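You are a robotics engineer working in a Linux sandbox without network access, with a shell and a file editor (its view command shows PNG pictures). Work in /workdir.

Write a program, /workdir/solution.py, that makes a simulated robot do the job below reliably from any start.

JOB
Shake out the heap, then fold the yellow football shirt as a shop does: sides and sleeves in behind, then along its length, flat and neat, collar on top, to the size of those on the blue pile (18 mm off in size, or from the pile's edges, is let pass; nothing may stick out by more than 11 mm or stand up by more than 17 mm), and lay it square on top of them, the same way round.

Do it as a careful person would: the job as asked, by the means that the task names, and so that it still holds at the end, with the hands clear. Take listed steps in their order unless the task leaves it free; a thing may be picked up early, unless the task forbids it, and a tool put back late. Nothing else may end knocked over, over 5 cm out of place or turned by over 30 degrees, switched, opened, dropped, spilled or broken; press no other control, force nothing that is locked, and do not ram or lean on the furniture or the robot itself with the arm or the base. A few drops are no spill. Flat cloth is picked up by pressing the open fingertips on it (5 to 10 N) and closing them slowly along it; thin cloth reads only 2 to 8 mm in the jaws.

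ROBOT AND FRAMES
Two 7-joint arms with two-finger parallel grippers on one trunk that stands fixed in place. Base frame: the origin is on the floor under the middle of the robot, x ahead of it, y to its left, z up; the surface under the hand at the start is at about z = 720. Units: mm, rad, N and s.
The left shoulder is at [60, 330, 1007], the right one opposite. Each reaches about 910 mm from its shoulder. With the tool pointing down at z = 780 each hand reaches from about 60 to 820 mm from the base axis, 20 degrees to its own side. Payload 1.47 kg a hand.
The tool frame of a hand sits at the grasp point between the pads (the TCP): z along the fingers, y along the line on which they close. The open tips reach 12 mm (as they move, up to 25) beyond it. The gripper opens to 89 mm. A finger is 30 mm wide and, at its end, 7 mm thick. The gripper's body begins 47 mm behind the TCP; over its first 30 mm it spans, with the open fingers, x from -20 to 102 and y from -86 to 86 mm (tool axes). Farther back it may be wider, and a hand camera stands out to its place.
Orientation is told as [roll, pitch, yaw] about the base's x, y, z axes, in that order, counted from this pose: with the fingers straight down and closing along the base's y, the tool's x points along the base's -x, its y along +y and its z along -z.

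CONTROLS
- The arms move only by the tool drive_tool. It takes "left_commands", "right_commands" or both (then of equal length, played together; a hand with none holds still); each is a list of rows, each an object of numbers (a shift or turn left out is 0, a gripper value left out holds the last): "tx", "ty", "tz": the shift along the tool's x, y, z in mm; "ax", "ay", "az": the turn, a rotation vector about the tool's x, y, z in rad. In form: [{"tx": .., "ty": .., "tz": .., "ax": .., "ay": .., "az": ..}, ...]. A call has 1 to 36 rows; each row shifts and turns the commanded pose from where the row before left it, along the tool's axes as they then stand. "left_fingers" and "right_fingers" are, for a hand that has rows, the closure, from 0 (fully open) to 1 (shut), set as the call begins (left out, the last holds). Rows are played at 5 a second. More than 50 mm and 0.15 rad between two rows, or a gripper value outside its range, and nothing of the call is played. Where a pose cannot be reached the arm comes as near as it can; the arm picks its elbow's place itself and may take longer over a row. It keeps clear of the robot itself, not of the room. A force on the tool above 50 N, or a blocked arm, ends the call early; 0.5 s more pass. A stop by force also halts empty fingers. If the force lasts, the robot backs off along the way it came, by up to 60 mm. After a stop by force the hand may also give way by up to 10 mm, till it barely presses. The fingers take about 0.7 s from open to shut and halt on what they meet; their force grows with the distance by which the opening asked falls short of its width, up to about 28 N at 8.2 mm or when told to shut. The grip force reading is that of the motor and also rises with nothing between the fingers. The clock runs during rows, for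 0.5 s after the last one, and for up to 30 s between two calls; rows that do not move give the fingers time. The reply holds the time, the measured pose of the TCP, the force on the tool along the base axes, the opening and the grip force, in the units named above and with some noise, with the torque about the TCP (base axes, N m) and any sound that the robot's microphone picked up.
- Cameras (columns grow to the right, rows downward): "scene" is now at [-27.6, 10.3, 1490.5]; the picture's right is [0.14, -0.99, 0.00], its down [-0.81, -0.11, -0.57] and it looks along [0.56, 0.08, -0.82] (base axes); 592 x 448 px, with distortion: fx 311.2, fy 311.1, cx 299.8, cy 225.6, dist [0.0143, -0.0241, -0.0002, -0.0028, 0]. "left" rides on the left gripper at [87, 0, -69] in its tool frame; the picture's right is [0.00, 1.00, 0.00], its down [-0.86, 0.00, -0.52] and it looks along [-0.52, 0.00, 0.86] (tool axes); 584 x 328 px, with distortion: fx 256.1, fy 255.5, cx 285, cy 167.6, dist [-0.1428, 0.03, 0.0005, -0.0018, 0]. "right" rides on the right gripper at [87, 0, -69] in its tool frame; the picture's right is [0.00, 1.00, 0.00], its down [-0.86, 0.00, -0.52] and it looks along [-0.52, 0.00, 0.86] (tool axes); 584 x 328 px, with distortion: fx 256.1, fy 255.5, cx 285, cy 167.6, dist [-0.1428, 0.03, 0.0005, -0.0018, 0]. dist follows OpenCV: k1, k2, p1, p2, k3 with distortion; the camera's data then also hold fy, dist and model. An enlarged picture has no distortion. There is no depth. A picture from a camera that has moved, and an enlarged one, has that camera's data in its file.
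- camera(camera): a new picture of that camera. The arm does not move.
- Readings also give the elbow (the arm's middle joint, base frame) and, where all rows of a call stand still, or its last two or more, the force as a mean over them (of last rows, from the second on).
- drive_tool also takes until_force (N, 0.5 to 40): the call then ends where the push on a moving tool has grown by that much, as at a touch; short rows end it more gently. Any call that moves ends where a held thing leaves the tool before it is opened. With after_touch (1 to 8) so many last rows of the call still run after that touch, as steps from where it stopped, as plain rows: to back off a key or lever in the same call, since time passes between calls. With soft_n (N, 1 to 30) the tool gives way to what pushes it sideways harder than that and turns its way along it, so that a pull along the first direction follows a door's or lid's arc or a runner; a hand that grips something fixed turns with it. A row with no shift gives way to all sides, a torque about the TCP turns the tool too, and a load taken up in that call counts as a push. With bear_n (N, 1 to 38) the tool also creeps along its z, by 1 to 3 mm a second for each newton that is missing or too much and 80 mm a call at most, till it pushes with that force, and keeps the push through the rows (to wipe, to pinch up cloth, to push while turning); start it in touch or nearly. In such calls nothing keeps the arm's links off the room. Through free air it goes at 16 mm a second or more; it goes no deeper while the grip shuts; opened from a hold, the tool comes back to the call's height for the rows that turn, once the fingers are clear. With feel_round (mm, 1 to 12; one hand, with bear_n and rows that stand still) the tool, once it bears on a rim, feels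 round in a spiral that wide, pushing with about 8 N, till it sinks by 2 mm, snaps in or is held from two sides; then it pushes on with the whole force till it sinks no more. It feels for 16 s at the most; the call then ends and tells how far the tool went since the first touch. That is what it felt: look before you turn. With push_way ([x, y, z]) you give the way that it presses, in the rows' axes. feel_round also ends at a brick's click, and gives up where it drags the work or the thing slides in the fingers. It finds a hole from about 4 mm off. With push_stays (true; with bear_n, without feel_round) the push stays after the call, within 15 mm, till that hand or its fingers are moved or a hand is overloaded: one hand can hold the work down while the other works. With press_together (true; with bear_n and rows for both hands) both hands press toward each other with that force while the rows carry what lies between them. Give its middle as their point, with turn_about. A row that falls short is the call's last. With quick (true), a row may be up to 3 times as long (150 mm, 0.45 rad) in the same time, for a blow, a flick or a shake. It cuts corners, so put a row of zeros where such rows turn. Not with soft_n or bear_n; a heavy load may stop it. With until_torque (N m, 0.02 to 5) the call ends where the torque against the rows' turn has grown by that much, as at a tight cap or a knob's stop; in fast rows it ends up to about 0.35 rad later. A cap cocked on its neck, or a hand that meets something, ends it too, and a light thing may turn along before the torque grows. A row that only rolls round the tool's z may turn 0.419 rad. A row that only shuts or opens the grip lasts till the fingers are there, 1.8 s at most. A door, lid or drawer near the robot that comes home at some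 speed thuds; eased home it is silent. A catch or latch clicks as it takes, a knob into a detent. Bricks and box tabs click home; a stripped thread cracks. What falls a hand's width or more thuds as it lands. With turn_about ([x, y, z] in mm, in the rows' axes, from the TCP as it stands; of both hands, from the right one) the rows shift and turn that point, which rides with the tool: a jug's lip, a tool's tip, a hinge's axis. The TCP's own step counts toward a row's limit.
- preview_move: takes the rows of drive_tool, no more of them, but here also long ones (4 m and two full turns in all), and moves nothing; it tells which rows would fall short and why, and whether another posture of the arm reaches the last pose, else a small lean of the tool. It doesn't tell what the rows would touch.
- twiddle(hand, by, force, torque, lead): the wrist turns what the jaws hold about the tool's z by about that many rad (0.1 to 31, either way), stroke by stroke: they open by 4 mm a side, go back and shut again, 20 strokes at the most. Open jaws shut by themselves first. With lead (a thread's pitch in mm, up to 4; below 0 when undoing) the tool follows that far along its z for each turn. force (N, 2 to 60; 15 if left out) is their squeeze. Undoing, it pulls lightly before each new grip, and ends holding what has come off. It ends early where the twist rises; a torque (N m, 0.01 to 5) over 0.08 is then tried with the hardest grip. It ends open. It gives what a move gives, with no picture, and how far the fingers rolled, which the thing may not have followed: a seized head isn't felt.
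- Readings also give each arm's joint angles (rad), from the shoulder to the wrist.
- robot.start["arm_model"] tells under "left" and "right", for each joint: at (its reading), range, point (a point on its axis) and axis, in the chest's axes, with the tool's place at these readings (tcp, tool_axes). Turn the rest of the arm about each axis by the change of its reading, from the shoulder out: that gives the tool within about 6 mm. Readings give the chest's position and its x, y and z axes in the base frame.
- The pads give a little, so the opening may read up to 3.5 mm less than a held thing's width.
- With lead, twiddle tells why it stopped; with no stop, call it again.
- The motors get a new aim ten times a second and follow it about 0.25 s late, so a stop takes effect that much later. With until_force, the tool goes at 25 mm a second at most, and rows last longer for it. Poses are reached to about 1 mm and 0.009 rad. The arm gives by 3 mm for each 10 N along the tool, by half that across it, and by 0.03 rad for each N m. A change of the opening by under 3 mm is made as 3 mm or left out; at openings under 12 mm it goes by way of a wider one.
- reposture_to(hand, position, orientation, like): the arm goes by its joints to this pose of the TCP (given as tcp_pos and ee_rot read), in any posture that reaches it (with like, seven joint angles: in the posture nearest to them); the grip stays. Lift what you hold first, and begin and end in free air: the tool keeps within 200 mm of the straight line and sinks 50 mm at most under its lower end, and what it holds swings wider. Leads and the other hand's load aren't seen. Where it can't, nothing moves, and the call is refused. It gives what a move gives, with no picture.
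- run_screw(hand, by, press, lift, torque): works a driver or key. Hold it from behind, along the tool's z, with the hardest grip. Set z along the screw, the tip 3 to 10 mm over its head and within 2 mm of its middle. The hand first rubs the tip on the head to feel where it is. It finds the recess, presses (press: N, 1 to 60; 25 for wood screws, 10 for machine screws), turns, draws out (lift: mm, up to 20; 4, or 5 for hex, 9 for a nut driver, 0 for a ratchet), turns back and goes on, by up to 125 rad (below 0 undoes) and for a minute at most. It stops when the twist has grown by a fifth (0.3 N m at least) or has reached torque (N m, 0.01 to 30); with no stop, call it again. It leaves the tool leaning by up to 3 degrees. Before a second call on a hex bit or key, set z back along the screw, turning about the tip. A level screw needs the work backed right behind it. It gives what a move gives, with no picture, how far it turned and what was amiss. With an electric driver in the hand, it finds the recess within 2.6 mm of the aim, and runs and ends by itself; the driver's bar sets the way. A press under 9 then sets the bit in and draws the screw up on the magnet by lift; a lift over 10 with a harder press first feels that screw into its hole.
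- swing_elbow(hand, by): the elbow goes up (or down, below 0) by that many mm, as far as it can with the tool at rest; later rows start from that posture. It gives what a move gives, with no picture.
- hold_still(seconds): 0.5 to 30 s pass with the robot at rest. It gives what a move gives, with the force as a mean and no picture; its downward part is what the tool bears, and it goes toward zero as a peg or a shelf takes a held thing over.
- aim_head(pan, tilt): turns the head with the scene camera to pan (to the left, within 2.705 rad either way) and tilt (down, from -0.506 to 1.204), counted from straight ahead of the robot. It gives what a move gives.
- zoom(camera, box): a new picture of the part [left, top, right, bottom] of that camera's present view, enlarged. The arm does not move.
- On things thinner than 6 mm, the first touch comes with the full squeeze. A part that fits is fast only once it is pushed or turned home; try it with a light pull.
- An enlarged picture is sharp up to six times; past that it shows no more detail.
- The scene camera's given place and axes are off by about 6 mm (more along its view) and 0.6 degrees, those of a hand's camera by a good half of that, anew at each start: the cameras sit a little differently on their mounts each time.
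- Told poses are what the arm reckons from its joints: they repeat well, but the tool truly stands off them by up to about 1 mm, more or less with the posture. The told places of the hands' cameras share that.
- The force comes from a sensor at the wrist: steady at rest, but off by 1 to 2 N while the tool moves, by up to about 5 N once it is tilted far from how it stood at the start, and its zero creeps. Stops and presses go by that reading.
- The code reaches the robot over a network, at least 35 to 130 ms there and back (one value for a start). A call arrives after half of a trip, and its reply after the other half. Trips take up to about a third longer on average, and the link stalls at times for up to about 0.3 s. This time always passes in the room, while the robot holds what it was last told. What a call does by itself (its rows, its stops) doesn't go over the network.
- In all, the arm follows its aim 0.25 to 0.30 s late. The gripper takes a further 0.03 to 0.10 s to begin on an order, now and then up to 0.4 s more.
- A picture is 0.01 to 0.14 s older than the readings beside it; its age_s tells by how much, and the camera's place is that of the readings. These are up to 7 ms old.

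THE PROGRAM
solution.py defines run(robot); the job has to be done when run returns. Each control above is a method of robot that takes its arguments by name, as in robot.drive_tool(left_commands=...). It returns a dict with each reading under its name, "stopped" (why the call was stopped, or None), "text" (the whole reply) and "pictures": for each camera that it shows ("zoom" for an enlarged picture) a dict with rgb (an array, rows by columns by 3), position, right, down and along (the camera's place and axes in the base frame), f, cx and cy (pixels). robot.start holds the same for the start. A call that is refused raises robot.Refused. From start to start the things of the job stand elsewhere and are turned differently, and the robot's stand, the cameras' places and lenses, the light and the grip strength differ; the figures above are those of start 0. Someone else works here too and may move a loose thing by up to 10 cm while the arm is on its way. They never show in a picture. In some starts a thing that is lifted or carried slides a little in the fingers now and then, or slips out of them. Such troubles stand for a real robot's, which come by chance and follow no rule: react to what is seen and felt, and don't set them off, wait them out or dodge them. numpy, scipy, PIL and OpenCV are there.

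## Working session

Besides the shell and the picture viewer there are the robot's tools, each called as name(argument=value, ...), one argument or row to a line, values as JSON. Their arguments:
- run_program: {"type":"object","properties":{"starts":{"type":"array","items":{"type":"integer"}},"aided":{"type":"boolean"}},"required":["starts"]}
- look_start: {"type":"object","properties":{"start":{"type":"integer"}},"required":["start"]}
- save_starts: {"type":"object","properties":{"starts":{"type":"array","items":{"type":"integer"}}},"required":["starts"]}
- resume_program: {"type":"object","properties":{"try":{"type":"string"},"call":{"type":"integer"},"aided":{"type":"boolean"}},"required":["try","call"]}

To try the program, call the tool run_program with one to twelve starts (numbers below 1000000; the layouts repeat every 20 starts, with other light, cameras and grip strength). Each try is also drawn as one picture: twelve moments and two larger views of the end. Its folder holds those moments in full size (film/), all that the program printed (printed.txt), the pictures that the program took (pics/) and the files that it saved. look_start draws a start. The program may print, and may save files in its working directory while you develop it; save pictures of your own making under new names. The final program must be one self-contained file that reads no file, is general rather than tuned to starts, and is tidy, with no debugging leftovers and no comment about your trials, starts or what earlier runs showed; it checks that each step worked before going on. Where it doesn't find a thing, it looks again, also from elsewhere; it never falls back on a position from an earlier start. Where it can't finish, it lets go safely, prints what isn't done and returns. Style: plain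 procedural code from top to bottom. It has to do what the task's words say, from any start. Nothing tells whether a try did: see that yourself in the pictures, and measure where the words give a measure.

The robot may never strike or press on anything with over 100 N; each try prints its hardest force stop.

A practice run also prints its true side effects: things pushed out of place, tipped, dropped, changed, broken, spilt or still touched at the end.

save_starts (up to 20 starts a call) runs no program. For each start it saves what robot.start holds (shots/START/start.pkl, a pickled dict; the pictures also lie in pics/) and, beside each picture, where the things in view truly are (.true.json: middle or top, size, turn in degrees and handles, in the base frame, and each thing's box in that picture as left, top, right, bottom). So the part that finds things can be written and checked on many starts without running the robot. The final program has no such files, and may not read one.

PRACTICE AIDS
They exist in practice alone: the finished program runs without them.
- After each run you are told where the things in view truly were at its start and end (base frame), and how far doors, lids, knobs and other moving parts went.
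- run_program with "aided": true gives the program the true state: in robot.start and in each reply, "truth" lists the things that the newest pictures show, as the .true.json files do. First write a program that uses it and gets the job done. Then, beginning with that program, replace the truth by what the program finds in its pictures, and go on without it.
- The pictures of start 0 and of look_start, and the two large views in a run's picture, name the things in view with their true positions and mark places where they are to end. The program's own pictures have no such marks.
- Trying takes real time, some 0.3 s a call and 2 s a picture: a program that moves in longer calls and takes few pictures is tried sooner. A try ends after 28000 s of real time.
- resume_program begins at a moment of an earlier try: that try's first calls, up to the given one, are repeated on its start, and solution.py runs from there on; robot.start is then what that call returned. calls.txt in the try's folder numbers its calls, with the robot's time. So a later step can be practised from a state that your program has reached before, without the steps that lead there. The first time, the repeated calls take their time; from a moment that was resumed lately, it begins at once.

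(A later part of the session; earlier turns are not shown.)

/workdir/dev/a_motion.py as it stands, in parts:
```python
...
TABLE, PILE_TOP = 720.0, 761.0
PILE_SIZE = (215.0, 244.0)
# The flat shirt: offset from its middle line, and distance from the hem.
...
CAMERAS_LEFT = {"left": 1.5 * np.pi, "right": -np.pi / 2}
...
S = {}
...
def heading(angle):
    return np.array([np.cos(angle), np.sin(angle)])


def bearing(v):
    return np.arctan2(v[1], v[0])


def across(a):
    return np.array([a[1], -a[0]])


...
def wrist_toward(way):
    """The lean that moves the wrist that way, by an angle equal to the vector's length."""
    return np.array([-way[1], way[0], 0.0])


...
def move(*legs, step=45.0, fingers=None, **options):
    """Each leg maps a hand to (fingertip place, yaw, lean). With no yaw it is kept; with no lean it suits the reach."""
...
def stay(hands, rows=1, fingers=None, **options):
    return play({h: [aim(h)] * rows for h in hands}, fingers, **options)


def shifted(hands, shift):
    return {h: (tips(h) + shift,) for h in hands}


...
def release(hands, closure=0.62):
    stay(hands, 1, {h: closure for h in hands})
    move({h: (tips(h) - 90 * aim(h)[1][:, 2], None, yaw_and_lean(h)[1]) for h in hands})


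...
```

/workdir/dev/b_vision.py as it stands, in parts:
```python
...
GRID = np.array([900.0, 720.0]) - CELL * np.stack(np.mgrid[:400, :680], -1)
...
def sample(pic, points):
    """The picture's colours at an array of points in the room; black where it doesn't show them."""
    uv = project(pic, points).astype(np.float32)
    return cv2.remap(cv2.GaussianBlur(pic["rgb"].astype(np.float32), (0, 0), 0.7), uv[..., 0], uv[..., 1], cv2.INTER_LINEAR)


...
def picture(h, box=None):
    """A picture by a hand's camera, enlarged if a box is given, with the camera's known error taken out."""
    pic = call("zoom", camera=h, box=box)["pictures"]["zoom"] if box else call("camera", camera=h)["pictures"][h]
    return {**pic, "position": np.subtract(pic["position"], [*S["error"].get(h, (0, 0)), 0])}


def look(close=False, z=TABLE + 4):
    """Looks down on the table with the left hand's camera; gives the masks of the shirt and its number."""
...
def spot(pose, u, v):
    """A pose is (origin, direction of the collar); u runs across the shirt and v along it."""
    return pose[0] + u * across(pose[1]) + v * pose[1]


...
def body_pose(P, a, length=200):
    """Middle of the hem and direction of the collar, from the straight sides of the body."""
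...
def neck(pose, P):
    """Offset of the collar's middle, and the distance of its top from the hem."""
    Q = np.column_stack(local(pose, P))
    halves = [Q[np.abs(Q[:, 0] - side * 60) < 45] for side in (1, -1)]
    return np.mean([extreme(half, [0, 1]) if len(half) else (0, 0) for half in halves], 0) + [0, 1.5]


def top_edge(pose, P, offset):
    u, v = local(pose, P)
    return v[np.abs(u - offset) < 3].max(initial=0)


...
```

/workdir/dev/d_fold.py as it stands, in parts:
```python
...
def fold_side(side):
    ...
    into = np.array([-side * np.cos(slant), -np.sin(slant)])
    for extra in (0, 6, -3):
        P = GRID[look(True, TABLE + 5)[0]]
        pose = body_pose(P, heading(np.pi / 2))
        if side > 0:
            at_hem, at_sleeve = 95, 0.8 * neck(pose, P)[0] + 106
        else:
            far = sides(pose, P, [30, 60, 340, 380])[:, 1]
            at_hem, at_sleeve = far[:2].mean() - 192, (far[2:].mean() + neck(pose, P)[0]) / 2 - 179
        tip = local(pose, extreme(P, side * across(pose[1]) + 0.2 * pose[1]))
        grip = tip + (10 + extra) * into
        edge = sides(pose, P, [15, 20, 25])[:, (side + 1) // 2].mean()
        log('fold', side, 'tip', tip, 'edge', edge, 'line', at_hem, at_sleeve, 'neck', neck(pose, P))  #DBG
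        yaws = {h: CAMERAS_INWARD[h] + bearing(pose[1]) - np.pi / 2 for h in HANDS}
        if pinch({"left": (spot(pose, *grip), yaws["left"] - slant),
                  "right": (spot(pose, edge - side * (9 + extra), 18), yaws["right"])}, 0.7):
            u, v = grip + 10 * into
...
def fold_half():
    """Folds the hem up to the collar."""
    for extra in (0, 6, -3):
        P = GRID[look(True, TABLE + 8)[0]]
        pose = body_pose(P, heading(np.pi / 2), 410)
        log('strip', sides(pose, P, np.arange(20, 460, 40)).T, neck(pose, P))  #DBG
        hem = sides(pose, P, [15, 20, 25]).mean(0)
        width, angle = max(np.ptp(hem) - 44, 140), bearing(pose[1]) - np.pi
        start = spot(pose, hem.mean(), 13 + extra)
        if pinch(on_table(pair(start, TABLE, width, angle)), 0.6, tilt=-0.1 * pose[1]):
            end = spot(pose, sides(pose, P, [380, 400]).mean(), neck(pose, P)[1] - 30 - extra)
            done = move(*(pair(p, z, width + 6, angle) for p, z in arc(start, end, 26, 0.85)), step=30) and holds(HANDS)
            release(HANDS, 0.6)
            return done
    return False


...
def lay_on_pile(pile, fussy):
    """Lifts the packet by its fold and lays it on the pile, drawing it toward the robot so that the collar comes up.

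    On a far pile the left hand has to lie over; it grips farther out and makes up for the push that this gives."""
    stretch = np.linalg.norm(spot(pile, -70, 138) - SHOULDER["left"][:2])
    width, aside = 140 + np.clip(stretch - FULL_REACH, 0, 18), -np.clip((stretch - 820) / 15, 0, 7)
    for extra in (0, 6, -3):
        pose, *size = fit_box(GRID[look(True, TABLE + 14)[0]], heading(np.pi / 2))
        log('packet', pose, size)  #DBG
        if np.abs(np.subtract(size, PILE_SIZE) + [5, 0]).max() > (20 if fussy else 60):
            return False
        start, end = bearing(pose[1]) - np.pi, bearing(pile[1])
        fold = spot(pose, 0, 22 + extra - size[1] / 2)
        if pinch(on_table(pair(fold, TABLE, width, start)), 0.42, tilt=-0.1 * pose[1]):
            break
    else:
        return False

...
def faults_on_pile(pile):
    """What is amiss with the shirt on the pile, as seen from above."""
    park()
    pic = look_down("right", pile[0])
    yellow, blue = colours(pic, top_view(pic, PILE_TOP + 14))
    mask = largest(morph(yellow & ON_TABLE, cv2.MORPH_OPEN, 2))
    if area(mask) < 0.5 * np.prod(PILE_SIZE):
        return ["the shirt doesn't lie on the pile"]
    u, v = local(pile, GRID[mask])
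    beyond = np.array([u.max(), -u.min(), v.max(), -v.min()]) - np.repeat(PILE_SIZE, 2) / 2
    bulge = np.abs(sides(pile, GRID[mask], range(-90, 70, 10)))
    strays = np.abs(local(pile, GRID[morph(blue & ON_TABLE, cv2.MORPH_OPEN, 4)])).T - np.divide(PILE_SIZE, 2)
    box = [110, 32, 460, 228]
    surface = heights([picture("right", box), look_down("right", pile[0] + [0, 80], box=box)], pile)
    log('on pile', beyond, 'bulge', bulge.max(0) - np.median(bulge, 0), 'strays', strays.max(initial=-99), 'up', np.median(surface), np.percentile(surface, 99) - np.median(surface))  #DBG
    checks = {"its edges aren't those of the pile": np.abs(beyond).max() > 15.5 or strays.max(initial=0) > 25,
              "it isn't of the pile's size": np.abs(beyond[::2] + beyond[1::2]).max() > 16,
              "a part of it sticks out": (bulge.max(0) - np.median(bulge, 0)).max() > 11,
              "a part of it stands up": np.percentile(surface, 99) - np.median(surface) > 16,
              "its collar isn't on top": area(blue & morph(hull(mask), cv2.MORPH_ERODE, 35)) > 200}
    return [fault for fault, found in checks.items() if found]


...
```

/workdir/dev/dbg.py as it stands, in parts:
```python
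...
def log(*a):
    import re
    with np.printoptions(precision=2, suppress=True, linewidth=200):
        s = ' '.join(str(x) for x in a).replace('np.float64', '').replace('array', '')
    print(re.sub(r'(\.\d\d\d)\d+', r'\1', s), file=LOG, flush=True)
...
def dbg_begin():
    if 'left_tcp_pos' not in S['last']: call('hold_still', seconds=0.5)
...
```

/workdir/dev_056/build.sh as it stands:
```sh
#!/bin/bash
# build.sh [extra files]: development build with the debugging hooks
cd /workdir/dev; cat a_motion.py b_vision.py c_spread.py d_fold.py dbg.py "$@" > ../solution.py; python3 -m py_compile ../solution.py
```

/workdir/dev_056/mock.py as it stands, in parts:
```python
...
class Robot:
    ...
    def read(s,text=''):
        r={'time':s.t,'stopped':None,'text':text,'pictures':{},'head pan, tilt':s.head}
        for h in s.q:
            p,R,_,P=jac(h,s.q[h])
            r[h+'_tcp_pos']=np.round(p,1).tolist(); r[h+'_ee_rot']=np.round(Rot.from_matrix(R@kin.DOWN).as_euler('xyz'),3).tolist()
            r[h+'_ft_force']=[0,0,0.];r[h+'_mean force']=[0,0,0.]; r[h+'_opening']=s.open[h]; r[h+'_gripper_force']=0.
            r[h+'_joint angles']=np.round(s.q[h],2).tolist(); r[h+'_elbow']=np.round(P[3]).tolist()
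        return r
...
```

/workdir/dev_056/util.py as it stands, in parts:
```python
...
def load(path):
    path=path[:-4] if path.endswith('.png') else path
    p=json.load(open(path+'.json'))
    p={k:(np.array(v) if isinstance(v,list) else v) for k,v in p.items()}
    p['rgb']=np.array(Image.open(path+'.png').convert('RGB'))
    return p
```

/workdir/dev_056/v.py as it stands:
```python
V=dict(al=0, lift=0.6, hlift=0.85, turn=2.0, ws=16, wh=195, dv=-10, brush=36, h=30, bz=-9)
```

run_program(
  starts=[60,61,65,66,67,69,70,73,74,78],
  aided=true,
)

```text
start 60: the program ran to its end; ended at 36 s after 29 calls; force stops 0; side effects: none; picture: runs/057_start60/film.png
truly, at the start (base frame, mm): yellow football shirt middle [451.0, 50.0, 755.0], its own corners (two of the hem, then the upper outer ends) [[532.0, 45.0, 722.0], [456.0, 27.0, 721.0], [434.0, 148.0, 721.0], [512.0, -23.0, 723.0]], the middle of its top edge [360.0, 103.0, 721.0], 17% lying open; folded blue shirt middle [477.0, -218.0, 751.0], turned -115.0 degrees; folded blue shirt middle [471.0, -220.0, 730.0], turned -118.0 degrees
truly, at the end (base frame, mm): yellow football shirt middle [451.0, 50.0, 755.0], its own corners (two of the hem, then the upper outer ends) [[532.0, 45.0, 722.0], [456.0, 27.0, 721.0], [434.0, 148.0, 721.0], [512.0, -23.0, 723.0]], the middle of its top edge [360.0, 103.0, 721.0], 17% lying open; folded blue shirt middle [477.0, -218.0, 751.0], turned -115.0 degrees; folded blue shirt middle [471.0, -220.0, 730.0], turned -118.0 degrees

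start 61: the program ran to its end; ended at 36 s after 29 calls; force stops 0; side effects: none; picture: runs/057_start61/film.png
truly, at the start (base frame, mm): yellow football shirt middle [451.0, 50.0, 755.0], its own corners (two of the hem, then the upper outer ends) [[532.0, 45.0, 722.0], [456.0, 27.0, 721.0], [434.0, 148.0, 721.0], [512.0, -23.0, 723.0]], the middle of its top edge [360.0, 103.0, 721.0], 17% lying open; folded blue shirt middle [509.0, -215.0, 751.0], turned -93.0 degrees; folded blue shirt middle [506.0, -226.0, 730.0], turned -95.0 degrees
truly, at the end (base frame, mm): yellow football shirt middle [451.0, 50.0, 755.0], its own corners (two of the hem, then the upper outer ends) [[532.0, 45.0, 722.0], [456.0, 27.0, 721.0], [434.0, 148.0, 721.0], [512.0, -23.0, 723.0]], the middle of its top edge [360.0, 103.0, 721.0], 17% lying open; folded blue shirt middle [509.0, -215.0, 751.0], turned -93.0 degrees; folded blue shirt middle [506.0, -226.0, 730.0], turned -95.0 degrees

start 65: the program ran to its end; ended at 38 s after 29 calls; force stops 0; side effects: none; picture: runs/057_start65/film.png
truly, at the start (base frame, mm): yellow football shirt middle [469.0, 70.0, 755.0], its own corners (two of the hem, then the upper outer ends) [[388.0, 74.0, 722.0], [464.0, 93.0, 721.0], [486.0, -28.0, 721.0], [408.0, 143.0, 723.0]], the middle of its top edge [560.0, 17.0, 721.0], 17% lying open; folded blue shirt middle [530.0, -375.0, 751.0], turned -88.0 degrees; folded blue shirt middle [528.0, -382.0, 730.0], turned -91.0 degrees
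truly, at the end (base frame, mm): yellow football shirt middle [469.0, 70.0, 755.0], its own corners (two of the hem, then the upper outer ends) [[388.0, 74.0, 722.0], [464.0, 93.0, 721.0], [486.0, -28.0, 721.0], [408.0, 143.0, 723.0]], the middle of its top edge [560.0, 17.0, 721.0], 17% lying open; folded blue shirt middle [530.0, -375.0, 751.0], turned -88.0 degrees; folded blue shirt middle [528.0, -382.0, 730.0], turned -91.0 degrees

start 66: the program ran to its end; ended at 33 s after 26 calls; force stops 0; side effects: none; picture: runs/057_start66/film.png
truly, at the start (base frame, mm): yellow football shirt middle [469.0, 70.0, 755.0], its own corners (two of the hem, then the upper outer ends) [[388.0, 74.0, 722.0], [464.0, 93.0, 721.0], [486.0, -28.0, 721.0], [408.0, 143.0, 723.0]], the middle of its top edge [560.0, 17.0, 721.0], 17% lying open; folded blue shirt middle [490.0, -333.0, 751.0], turned -107.0 degrees; folded blue shirt middle [486.0, -342.0, 730.0], turned -109.0 degrees
truly, at the end (base frame, mm): yellow football shirt middle [469.0, 70.0, 755.0], its own corners (two of the hem, then the upper outer ends) [[388.0, 74.0, 722.0], [464.0, 93.0, 721.0], [486.0, -28.0, 721.0], [408.0, 143.0, 723.0]], the middle of its top edge [560.0, 17.0, 721.0], 17% lying open; folded blue shirt middle [490.0, -333.0, 751.0], turned -107.0 degrees; folded blue shirt middle [486.0, -342.0, 730.0], turned -109.0 degrees

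start 67: the program ran to its end; ended at 35 s after 26 calls; force stops 0; side effects: none; picture: runs/057_start67/film.png
truly, at the start (base frame, mm): yellow football shirt middle [469.0, 70.0, 755.0], its own corners (two of the hem, then the upper outer ends) [[388.0, 74.0, 722.0], [464.0, 93.0, 721.0], [486.0, -28.0, 721.0], [408.0, 143.0, 723.0]], the middle of its top edge [560.0, 17.0, 721.0], 17% lying open; folded blue shirt middle [478.0, -322.0, 751.0], turned -107.0 degrees; folded blue shirt middle [474.0, -330.0, 730.0], turned -109.0 degrees
truly, at the end (base frame, mm): yellow football shirt middle [469.0, 70.0, 755.0], its own corners (two of the hem, then the upper outer ends) [[388.0, 74.0, 722.0], [464.0, 93.0, 721.0], [486.0, -28.0, 721.0], [408.0, 143.0, 723.0]], the middle of its top edge [560.0, 17.0, 721.0], 17% lying open; folded blue shirt middle [478.0, -322.0, 751.0], turned -107.0 degrees; folded blue shirt middle [474.0, -330.0, 730.0], turned -109.0 degrees

start 69: the program ran to its end; ended at 36 s after 29 calls; force stops 0; side effects: none; picture: runs/057_start69/film.png
truly, at the start (base frame, mm): yellow football shirt middle [469.0, 70.0, 755.0], its own corners (two of the hem, then the upper outer ends) [[388.0, 74.0, 722.0], [464.0, 93.0, 721.0], [486.0, -28.0, 721.0], [408.0, 143.0, 723.0]], the middle of its top edge [560.0, 17.0, 721.0], 17% lying open; folded blue shirt middle [602.0, -393.0, 751.0], turned -86.0 degrees; folded blue shirt middle [602.0, -399.0, 730.0], turned -89.0 degrees
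truly, at the end (base frame, mm): yellow football shirt middle [469.0, 70.0, 755.0], its own corners (two of the hem, then the upper outer ends) [[388.0, 74.0, 722.0], [464.0, 93.0, 721.0], [486.0, -28.0, 721.0], [408.0, 143.0, 723.0]], the middle of its top edge [560.0, 17.0, 721.0], 17% lying open; folded blue shirt middle [602.0, -393.0, 751.0], turned -86.0 degrees

start 70: the program ran to its end; ended at 33 s after 26 calls; force stops 0; side effects: none; picture: runs/057_start70/film.png
truly, at the start (base frame, mm): yellow football shirt middle [469.0, 70.0, 755.0], its own corners (two of the hem, then the upper outer ends) [[388.0, 75.0, 722.0], [464.0, 93.0, 721.0], [486.0, -28.0, 721.0], [408.0, 143.0, 723.0]], the middle of its top edge [560.0, 17.0, 721.0], 17% lying open; folded blue shirt middle [485.0, -308.0, 751.0], turned -83.0 degrees; folded blue shirt middle [487.0, -311.0, 730.0], turned -85.0 degrees
truly, at the end (base frame, mm): yellow football shirt middle [469.0, 70.0, 755.0], its own corners (two of the hem, then the upper outer ends) [[388.0, 75.0, 722.0], [464.0, 93.0, 721.0], [486.0, -28.0, 721.0], [408.0, 143.0, 723.0]], the middle of its top edge [560.0, 17.0, 721.0], 17% lying open; folded blue shirt middle [485.0, -308.0, 751.0], turned -83.0 degrees; folded blue shirt middle [487.0, -311.0, 730.0], turned -85.0 degrees

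start 73: the program ran to its end; ended at 35 s after 29 calls; force stops 0; side effects: none; picture: runs/057_start73/film.png
truly, at the start (base frame, mm): yellow football shirt middle [469.0, 70.0, 755.0], its own corners (two of the hem, then the upper outer ends) [[388.0, 74.0, 722.0], [464.0, 93.0, 721.0], [486.0, -28.0, 721.0], [408.0, 143.0, 723.0]], the middle of its top edge [560.0, 17.0, 721.0], 17% lying open
truly, at the end (base frame, mm): yellow football shirt middle [469.0, 70.0, 755.0], its own corners (two of the hem, then the upper outer ends) [[388.0, 74.0, 722.0], [464.0, 93.0, 721.0], [486.0, -28.0, 721.0], [408.0, 143.0, 723.0]], the middle of its top edge [560.0, 17.0, 721.0], 17% lying open; folded blue shirt middle [560.0, -340.0, 751.0], turned -105.0 degrees; folded blue shirt middle [556.0, -350.0, 730.0], turned -108.0 degrees

start 74: the program ran to its end; ended at 33 s after 26 calls; force stops 0; side effects: none; picture: runs/057_start74/film.png
truly, at the start (base frame, mm): yellow football shirt middle [451.0, 50.0, 755.0], its own corners (two of the hem, then the upper outer ends) [[532.0, 45.0, 722.0], [456.0, 27.0, 721.0], [434.0, 148.0, 721.0], [512.0, -23.0, 723.0]], the middle of its top edge [360.0, 103.0, 721.0], 17% lying open; folded blue shirt middle [484.0, -279.0, 751.0], turned -64.0 degrees; folded blue shirt middle [487.0, -286.0, 730.0], turned -66.0 degrees; leaflet middle [869.0, 410.0, 853.0], turned -90.0 degrees
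truly, at the end (base frame, mm): yellow football shirt middle [451.0, 50.0, 755.0], its own corners (two of the hem, then the upper outer ends) [[532.0, 45.0, 722.0], [456.0, 27.0, 721.0], [434.0, 148.0, 721.0], [512.0, -23.0, 723.0]], the middle of its top edge [360.0, 103.0, 721.0], 17% lying open; folded blue shirt middle [484.0, -279.0, 751.0], turned -64.0 degrees; folded blue shirt middle [487.0, -286.0, 730.0], turned -66.0 degrees

start 78: the program ran to its end; ended at 37 s after 29 calls; force stops 0; side effects: none; picture: runs/057_start78/film.png
truly, at the start (base frame, mm): yellow football shirt middle [451.0, 50.0, 755.0], its own corners (two of the hem, then the upper outer ends) [[532.0, 45.0, 722.0], [456.0, 27.0, 721.0], [434.0, 148.0, 721.0], [512.0, -23.0, 723.0]], the middle of its top edge [360.0, 103.0, 721.0], 17% lying open; folded blue shirt middle [454.0, -230.0, 751.0], turned -95.0 degrees; folded blue shirt middle [451.0, -243.0, 730.0], turned -98.0 degrees
truly, at the end (base frame, mm): yellow football shirt middle [451.0, 50.0, 755.0], its own corners (two of the hem, then the upper outer ends) [[532.0, 45.0, 722.0], [456.0, 27.0, 721.0], [434.0, 148.0, 721.0], [512.0, -23.0, 723.0]], the middle of its top edge [360.0, 103.0, 721.0], 17% lying open; folded blue shirt middle [454.0, -230.0, 751.0], turned -95.0 degrees; folded blue shirt middle [451.0, -243.0, 730.0], turned -98.0 degrees
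```

```bash
cd /workdir/runs; for d in 057*; do echo "$d $(grep -hE '^(calibrate|RESULT)|TEXT|STOP|REFUSED' $d/log.txt | sed 's/RESULT.*pile err/pile err/' | tr '\n' '|') $(grep '^pile' $d/log.txt | tail -1)"; done
```

```text
057_start60 calibrate left [-2.71 -4.12] 7355 7356|calibrate right [-0.97 -0.61] 10673 10676|pile err [-0.95 -2.02] -0.277| pile (([ 476.05, -220.02]), ([ 0.9 , -0.43])) [(205.561), (228.167)]
057_start61 calibrate left [5.5  0.43] 7525 7505|calibrate right [ 3.71 -3.29] 11208 11199|pile err [-2.07 -3.36] 1.408| pile (([ 506.93, -218.36]), ([ 1.  , -0.03])) [(210.141), (233.688)]
057_start65 calibrate left [1.83 1.02] 7417 7432|calibrate right [3.57 2.18] 11181 11158|pile err [-1.49 -3.57] 0.161| pile (([ 528.51, -378.57]), ([1.  , 0.04])) [(209.643), (232.985)]
057_start66 calibrate left [-0.51  5.95] 7350 7368|calibrate right [1.91 3.75] 10725 10722|pile err [-1.79 -0.28] 0.442| pile (([ 488.21, -333.28]), ([ 0.96, -0.28])) [(206.437), (228.768)]
057_start67 calibrate left [ 3.48 -1.51] 7479 7486|calibrate right [ 2.35 -1.31] 10776 10770|pile err [-0.42 -0.35] -0.447| pile (([ 477.58, -322.35]), ([ 0.95, -0.3 ])) [(207.117), (227.941)]
057_start69 calibrate left [0.9  1.15] 7568 7559|calibrate right [ 2.55 -0.06] 10805 10815|pile err [-2.6  -4.04] -0.185| pile (([ 599.4 , -397.04]), ([1.  , 0.07])) [(206.809), (229.293)]
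057_start70 calibrate left [-0.6   7.35] 7350 7333|calibrate right [-1.58  1.43] 10880 10869|pile err [-2.09 -1.26] 0.125| pile (([ 482.91, -309.26]), ([0.99, 0.12])) [(207.641), (230.216)]
057_start73 calibrate left [ 0.55 -1.72] 7214 7205|calibrate right [-2.81 -0.52] 10932 10927|pile err [-0.68 -1.38] -0.945| pile (([ 559.32, -341.38]), ([ 0.96, -0.27])) [(208.963), (229.567)]
057_start74 calibrate left [-2.57  4.89] 7383 7397|calibrate right [2.53 1.86] 11259 11275|pile err [-0.54 -1.01] -0.093| pile (([ 483.46, -280.01]), ([0.9 , 0.44])) [(211.484), (233.792)]
057_start78 calibrate left [-0.11 -0.35] 7396 7382|calibrate right [-0.9  -0.57] 10952 10941|pile err [-2.97 -1.56] 0.426| pile (([ 451.03, -231.56]), ([ 1.  , -0.08])) [(208.098), (231.064)]
```

```bash
cd /workdir/dev; python3 - <<'E'
import json,glob
for s in (0,9,14):
    t=json.load(open(glob.glob(f'/workdir/shots/{s}/pics/*scene*.true.json')[0])); t=t if isinstance(t,list) else t.get('things',t)
    for x in t:
        if 'blue' in x['name']: print(s,x)
E
ls ../runs/057_start74/pics | tail -8; cat > pileview.py <<'E'
import sys,glob,json
exec(open('/workdir/dev/a_motion.py').read()); exec(open('/workdir/dev/b_vision.py').read())
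from PIL import Image
outs=[]
for s,c,yaw,e in ((74,(484,-279),26,(2.5,1.9)),(61,(509,-215),-3,(3.7,-3.3)),(67,(478,-322),-17,(2.35,-1.3))):
    f=sorted(glob.glob(f'/workdir/runs/057_start{s}/pics/*right.png'))[-1]
    pic=json.load(open(f[:-4]+'.json')); pic={k:np.array(v) if isinstance(v,list) else v for k,v in pic.items()}; pic['rgb']=np.array(Image.open(f).convert('RGB'))
    pic['position']=pic['position']-[*e,0]
    V,U=np.meshgrid(np.arange(160,-160,-0.5),np.arange(-150,150,0.5),indexing='ij'); a=heading(np.radians(yaw))
    XY=np.array(c)+U[...,None]*across(a)+V[...,None]*a
    im=sample(pic,np.dstack([XY,np.full(U.shape,751.)])); im=(255*np.clip(im/np.percentile(im,95),0,1)**0.6).astype(np.uint8)
    cv2.rectangle(im,(300-215,320-244),(300+215,320+244),(255,0,0),1); outs.append(im)
Image.fromarray(np.hstack(outs)).save('/tmp/s.png')
E
python3 pileview.py
```

```text
0 {'name': 'folded blue shirt', 'centre': [477.0, -218.0, 751.0], 'size': [215.0, 244.0, 21.0], 'yaw': -115.0, 'tilt': 0, 'foot_top_z': [741.0, 761.0], 'box': [359, 200, 450, 283]}
0 {'name': 'folded blue shirt', 'centre': [471.0, -220.0, 730.0], 'size': [215.0, 244.0, 21.0], 'yaw': -118.0, 'tilt': 0, 'foot_top_z': [718.0, 742.0], 'box': [358, 236, 450, 290]}
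9 {'name': 'folded blue shirt', 'centre': [602.0, -393.0, 751.0], 'size': [215.0, 244.0, 21.0], 'yaw': -86.0, 'tilt': 0, 'foot_top_z': [741.0, 761.0], 'box': [388, 178, 461, 233]}
14 {'name': 'folded blue shirt', 'centre': [484.0, -279.0, 751.0], 'size': [215.0, 244.0, 21.0], 'yaw': -64.0, 'tilt': 0, 'foot_top_z': [741.0, 761.0], 'box': [379, 203, 477, 279]}
14 {'name': 'folded blue shirt', 'centre': [487.0, -286.0, 730.0], 'size': [215.0, 244.0, 21.0], 'yaw': -66.0, 'tilt': 0, 'foot_top_z': [718.0, 742.0], 'box': [381, 226, 475, 282]}
018_right.json
018_right.png
022_right.json
022_right.png
025_right.json
025_right.png
029_right.json
029_right.png
```

View /tmp/s.png

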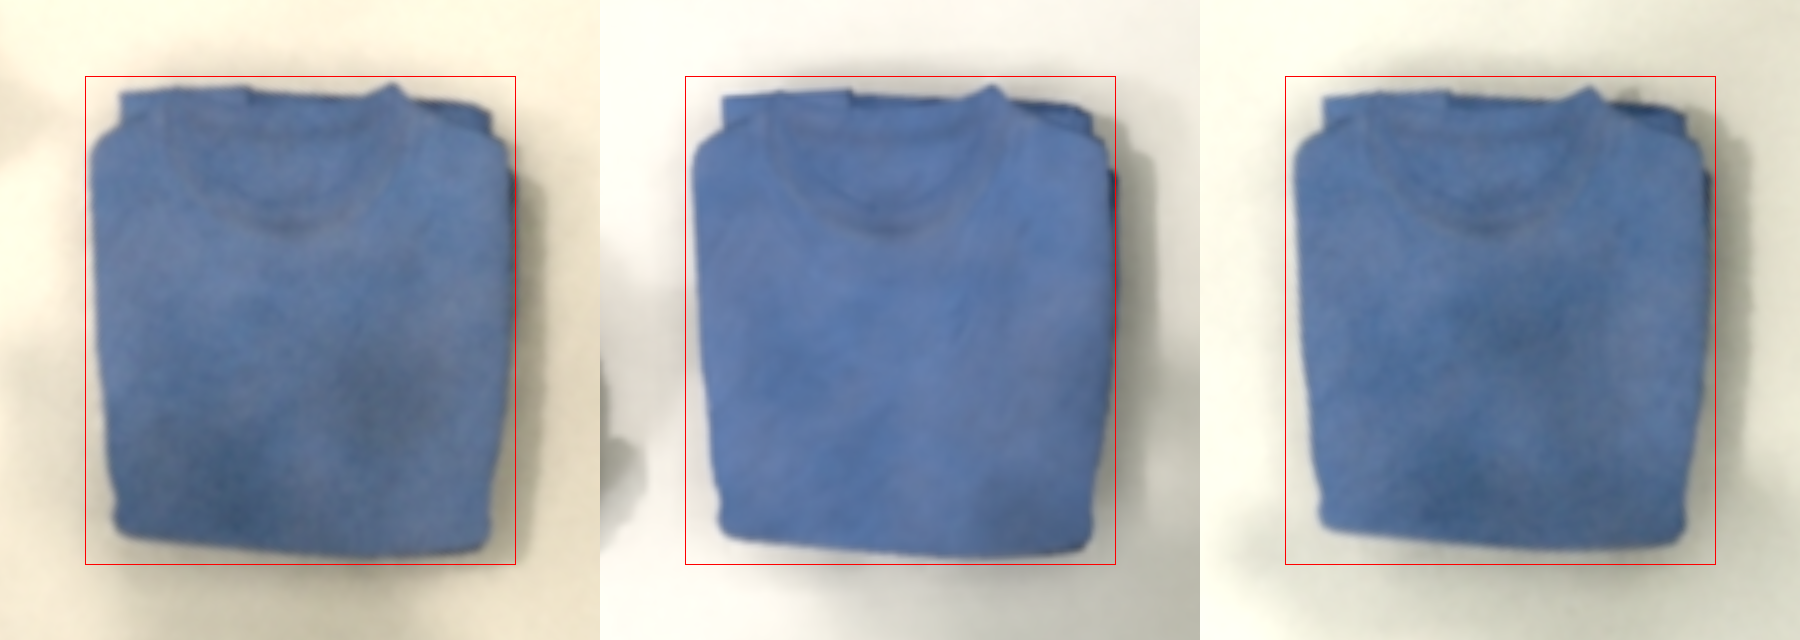

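```bash
cd /workdir/dev; python3 - <<'E'
import pickle,glob
for f in sorted(glob.glob('/workdir/runs/056*/end*.pkl')+glob.glob('/workdir/runs/046*/end*.pkl')):
    pile,blue,truth,pics=pickle.load(open(f,'rb')); print(f[14:26],{k:v for k,v in truth.items() if k not in('name','own_corners','neck','box')}, blue['centre'],blue['yaw'])
E
```

```text
046_start23/ {'centre': [455.0, -276.0, 774.0], 'corners': [[597.0, -246.0, 773.0], [418.0, -136.0, 775.0], [323.0, -310.0, 785.0], [508.0, -422.0, 771.0]], 'top_z': 796.0, 'lies_open': 0.27} [458.0, -282.0, 751.0] -118.0
046_start24/ {'centre': [463.0, -206.0, 774.0], 'corners': [[610.0, -234.0, 773.0], [521.0, -63.0, 771.0], [330.0, -150.0, 782.0], [405.0, -342.0, 788.0]], 'top_z': 794.0, 'lies_open': 0.29} [462.0, -208.0, 751.0] -65.0
046_start34/ {'centre': [475.0, -286.0, 774.0], 'corners': [[621.0, -325.0, 772.0], [520.0, -137.0, 766.0], [335.0, -251.0, 776.0], [430.0, -418.0, 783.0]], 'top_z': 798.0, 'lies_open': 0.28} [484.0, -279.0, 751.0] -64.0
046_start55/ {'centre': [437.0, -216.0, 774.0], 'corners': [[559.0, -322.0, 764.0], [552.0, -121.0, 773.0], [333.0, -117.0, 775.0], [333.0, -305.0, 780.0]], 'top_z': 797.0, 'lies_open': 0.27} [446.0, -213.0, 751.0] -91.0
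056_start60/ {'centre': [477.0, -223.0, 773.0], 'corners': [[621.0, -177.0, 773.0], [429.0, -87.0, 772.0], [341.0, -267.0, 782.0], [535.0, -363.0, 782.0]], 'top_z': 791.0, 'lies_open': 0.28} [477.0, -218.0, 751.0] -115.0
056_start61/ {'centre': [513.0, -234.0, 774.0], 'corners': [[623.0, -148.0, 775.0], [410.0, -130.0, 772.0], [403.0, -328.0, 778.0], [624.0, -337.0, 768.0]], 'top_z': 796.0, 'lies_open': 0.27} [509.0, -215.0, 751.0] -93.0
056_start63/ {'centre': [443.0, -282.0, 774.0], 'corners': [[595.0, -255.0, 769.0], [398.0, -151.0, 774.0], [307.0, -325.0, 789.0], [491.0, -424.0, 764.0]], 'top_z': 797.0, 'lies_open': 0.28} [458.0, -282.0, 751.0] -118.0
056_start65/ {'centre': [510.0, -388.0, 774.0], 'corners': [[629.0, -294.0, 773.0], [411.0, -286.0, 779.0], [402.0, -485.0, 783.0], [617.0, -490.0, 765.0]], 'top_z': 800.0, 'lies_open': 0.27} [530.0, -375.0, 751.0] -88.0
056_start66/ {'centre': [465.0, -325.0, 774.0], 'corners': [[622.0, -291.0, 773.0], [396.0, -205.0, 783.0], [346.0, -388.0, 781.0], [552.0, -455.0, 773.0]], 'top_z': 796.0, 'lies_open': 0.27} [490.0, -333.0, 751.0] -107.0
056_start67/ {'centre': [481.0, -332.0, 774.0], 'corners': [[620.0, -285.0, 768.0], [411.0, -205.0, 774.0], [353.0, -388.0, 780.0], [550.0, -462.0, 771.0]], 'top_z': 794.0, 'lies_open': 0.27} [478.0, -322.0, 751.0] -107.0
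056_start70/ {'centre': [449.0, -313.0, 774.0], 'corners': [[581.0, -378.0, 769.0], [563.0, -191.0, 772.0], [336.0, -231.0, 778.0], [364.0, -423.0, 774.0]], 'top_z': 796.0, 'lies_open': 0.27} [485.0, -308.0, 751.0] -83.0
056_start73/ {'centre': [552.0, -345.0, 776.0], 'corners': [[693.0, -291.0, 772.0], [485.0, -219.0, 770.0], [425.0, -399.0, 783.0], [634.0, -467.0, 775.0]], 'top_z': 802.0, 'lies_open': 0.26} [560.0, -340.0, 751.0] -105.0
056_start74/ {'centre': [468.0, -288.0, 773.0], 'corners': [[623.0, -317.0, 766.0], [518.0, -141.0, 768.0], [333.0, -237.0, 788.0], [425.0, -424.0, 788.0]], 'top_z': 796.0, 'lies_open': 0.29} [484.0, -279.0, 751.0] -64.0
056_start78/ {'centre': [435.0, -228.0, 774.0], 'corners': [[564.0, -148.0, 765.0], [342.0, -115.0, 784.0], [330.0, -320.0, 780.0], [531.0, -341.0, 769.0]], 'top_z': 797.0, 'lies_open': 0.27} [454.0, -230.0, 751.0] -95.0
056_start79/ {'centre': [540.0, -308.0, 776.0], 'corners': [[687.0, -249.0, 780.0], [460.0, -192.0, 780.0], [420.0, -396.0, 772.0], [638.0, -424.0, 775.0]], 'top_z': 801.0, 'lies_open': 0.29} [548.0, -313.0, 751.0] -95.0
```

```bash
cd /workdir/dev; python3 - <<'E'
s=open('a_motion.py').read()
s=s.replace("PILE_SIZE = (215.0, 244.0)","PILE_SIZE = (211.0, 240.0)")
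open('a_motion.py','w').write(s)
s=open('d_fold.py').read()
s=s.replace("/ 2 - 179","/ 2 - 176")
s=s.replace("neck(pose, P)[1] - 30 - extra)","neck(pose, P)[1] - 23 - extra)")
s=s.replace("np.abs(np.subtract(size, PILE_SIZE) + [5, 0]).max() > (20 if fussy else 60)","np.abs(np.subtract(size, PILE_SIZE) + [4, -6]).max() > (18 if fussy else 60)")
s=s.replace("np.abs(beyond).max() > 15.5","np.abs(beyond).max() > 15")
s=s.replace("np.abs(beyond[::2] + beyond[1::2]).max() > 16","np.abs(beyond[::2] + beyond[1::2]).max() > 15")
open('d_fold.py','w').write(s)
E
grep -E "^look (10|9) " ../runs/056_start65/log.txt; grep -E "^look (15|16) " ../runs/056_start69/log.txt; tail -3 ../runs/056_start65/calls.txt; grep -nE "^ *(15[0-9]|16[0-5])\b" ../runs/056_start65/calls.txt | cut -c1-150
cat > e58.py <<'E'
def run(robot):
    S.update(robot=robot, last=robot.start, aim={}, error={"left": (1.8, 1.0)})
    dbg_begin()
    P = GRID[look(True)[0]]
    pose = body_pose(P, heading(np.pi / 2))
    for k, v in enumerate(VS):
        angle, offset = bearing(pose[1]) - np.pi, v.get('u', 94)
        p = spot(pose, offset, top_edge(pose, P, offset) - v.get('depth', 11)); yaw = CAMERAS_LEFT['left'] + angle + v.get('yaw', 0)
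        lean = wrist_toward(v.get('tilt', 0.08) * pose[1] + v.get('side', 0) * across(pose[1])); c = v.get('c', 0.7); n = v.get('n', 6)
        move({"left": ([*p, 860], yaw, lean)}, {"left": ([*p, 780], yaw, lean)}, step=110, fingers={"left": c})
        move({"left": ([*p, 729], yaw, lean)}, step=26)
        stay(["left"], 4, bear_n=n)
        Image.fromarray(picture("left", [185, 170, 385, 300])['rgb']).save('p%d_a.png' % k)
        for cl in v.get('steps', [1]): stay(["left"], 2, {"left": cl}, bear_n=n)
        o1 = S['last']['left_opening']
        Image.fromarray(picture("left", [185, 170, 385, 300])['rgb']).save('p%d_b.png' % k)
        move(shifted(["left"], [0, 0, 22]))
        log('VARIANT', v, o1, S['last']['left_opening'])
        Image.fromarray(picture("left", [185, 170, 385, 300])['rgb']).save('p%d_c.png' % k)
        if S['last']['left_opening'] > 1: break
        release(["left"], c)
    raise SystemError('experiment')
E
echo "VS=[{}, {'n':9}, {'steps':[0.77,0.84,0.91,1]}, {'tilt':-0.08}, {'yaw':-1.2,'tilt':0,'depth':10}]" > v.py; ./build.sh e58.py v.py
```

```text
look 9 call 124 t 245.1
look 10 call 147 t 292.6
look 15 call 225 t 411.4
look 16 call 246 t 446.8
349 661.9 s camera
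350 663.0 s reposture_to
351 665.3 s reposture_to
150:150 298.9 s drive_tool
151:151 304.8 s drive_tool
152:152 306.5 s drive_tool
153:153 307.6 s drive_tool
154:154 308.6 s drive_tool
155:155 312.3 s reposture_to
156:156 314.1 s reposture_to
157:157 315.6 s drive_tool
158:158 315.7 s zoom
159:159 320.0 s drive_tool
160:160 321.9 s drive_tool
161:161 323.4 s drive_tool
162:162 329.3 s drive_tool
163:163 331.6 s drive_tool
164:164 332.8 s drive_tool
165:165 333.8 s drive_tool
```

```bash
cd /workdir; ls; ls dev; wc -l dev/*.py; cat dev/build.sh
```

```text
__pycache__
dev
dev_045
dev_055
dev_056
pics
runs
shots
solution.py
start0
a_motion.py
b_vision.py
back.py
base.py
build.sh
c_spread.py
camerr.py
crops.py
crops2.py
d_fold.py
dbg.py
e20.py
e21.py
e22.py
e23.py
e24.py
e25.py
e26.py
e37.py
e38.py
e39.py
e41.py
e42.py
e43.py
e44.py
e47.py
e57.py
e58.py
fit_dev.py
flatq.py
hts.py
judge.py
kin.py
lim.py
mock.py
mockall.py
mockcal.py
mockfetch.py
old
ov.sh
pileview.py
pinches.py
place.py
prim.py
pulls.py
pulls2.py
rows.py
sheet.py
show.sh
strips.py
strips2.py
swivel.py
util.py
v.py
   250 dev/a_motion.py
   275 dev/b_vision.py
    58 dev/back.py
   178 dev/base.py
   184 dev/c_spread.py
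    13 dev/camerr.py
    12 dev/crops.py
     8 dev/crops2.py
   162 dev/d_fold.py
    76 dev/dbg.py
    38 dev/e20.py
    48 dev/e21.py
    50 dev/e22.py
    47 dev/e23.py
    20 dev/e24.py
    41 dev/e25.py
    29 dev/e26.py
     1 dev/e37.py
     9 dev/e38.py
    38 dev/e39.py
    28 dev/e41.py
     9 dev/e42.py
    22 dev/e43.py
    21 dev/e44.py
    37 dev/e47.py
    10 dev/e57.py
    22 dev/e58.py
    75 dev/fit_dev.py
     8 dev/flatq.py
    10 dev/hts.py
    57 dev/judge.py
    32 dev/kin.py
    12 dev/lim.py
   105 dev/mock.py
    14 dev/mockall.py
     9 dev/mockcal.py
    10 dev/mockfetch.py
    13 dev/pileview.py
    14 dev/pinches.py
    29 dev/place.py
    80 dev/prim.py
    13 dev/pulls.py
    20 dev/pulls2.py
    15 dev/rows.py
    14 dev/sheet.py
     8 dev/strips.py
    13 dev/strips2.py
    15 dev/swivel.py
    32 dev/util.py
     1 dev/v.py
  2285 total
#!/bin/bash
# build.sh [extra files]: development build with the debugging hooks
cd /workdir/dev; cat a_motion.py b_vision.py c_spread.py d_fold.py dbg.py "$@" > ../solution.py; python3 -m py_compile ../solution.py
```

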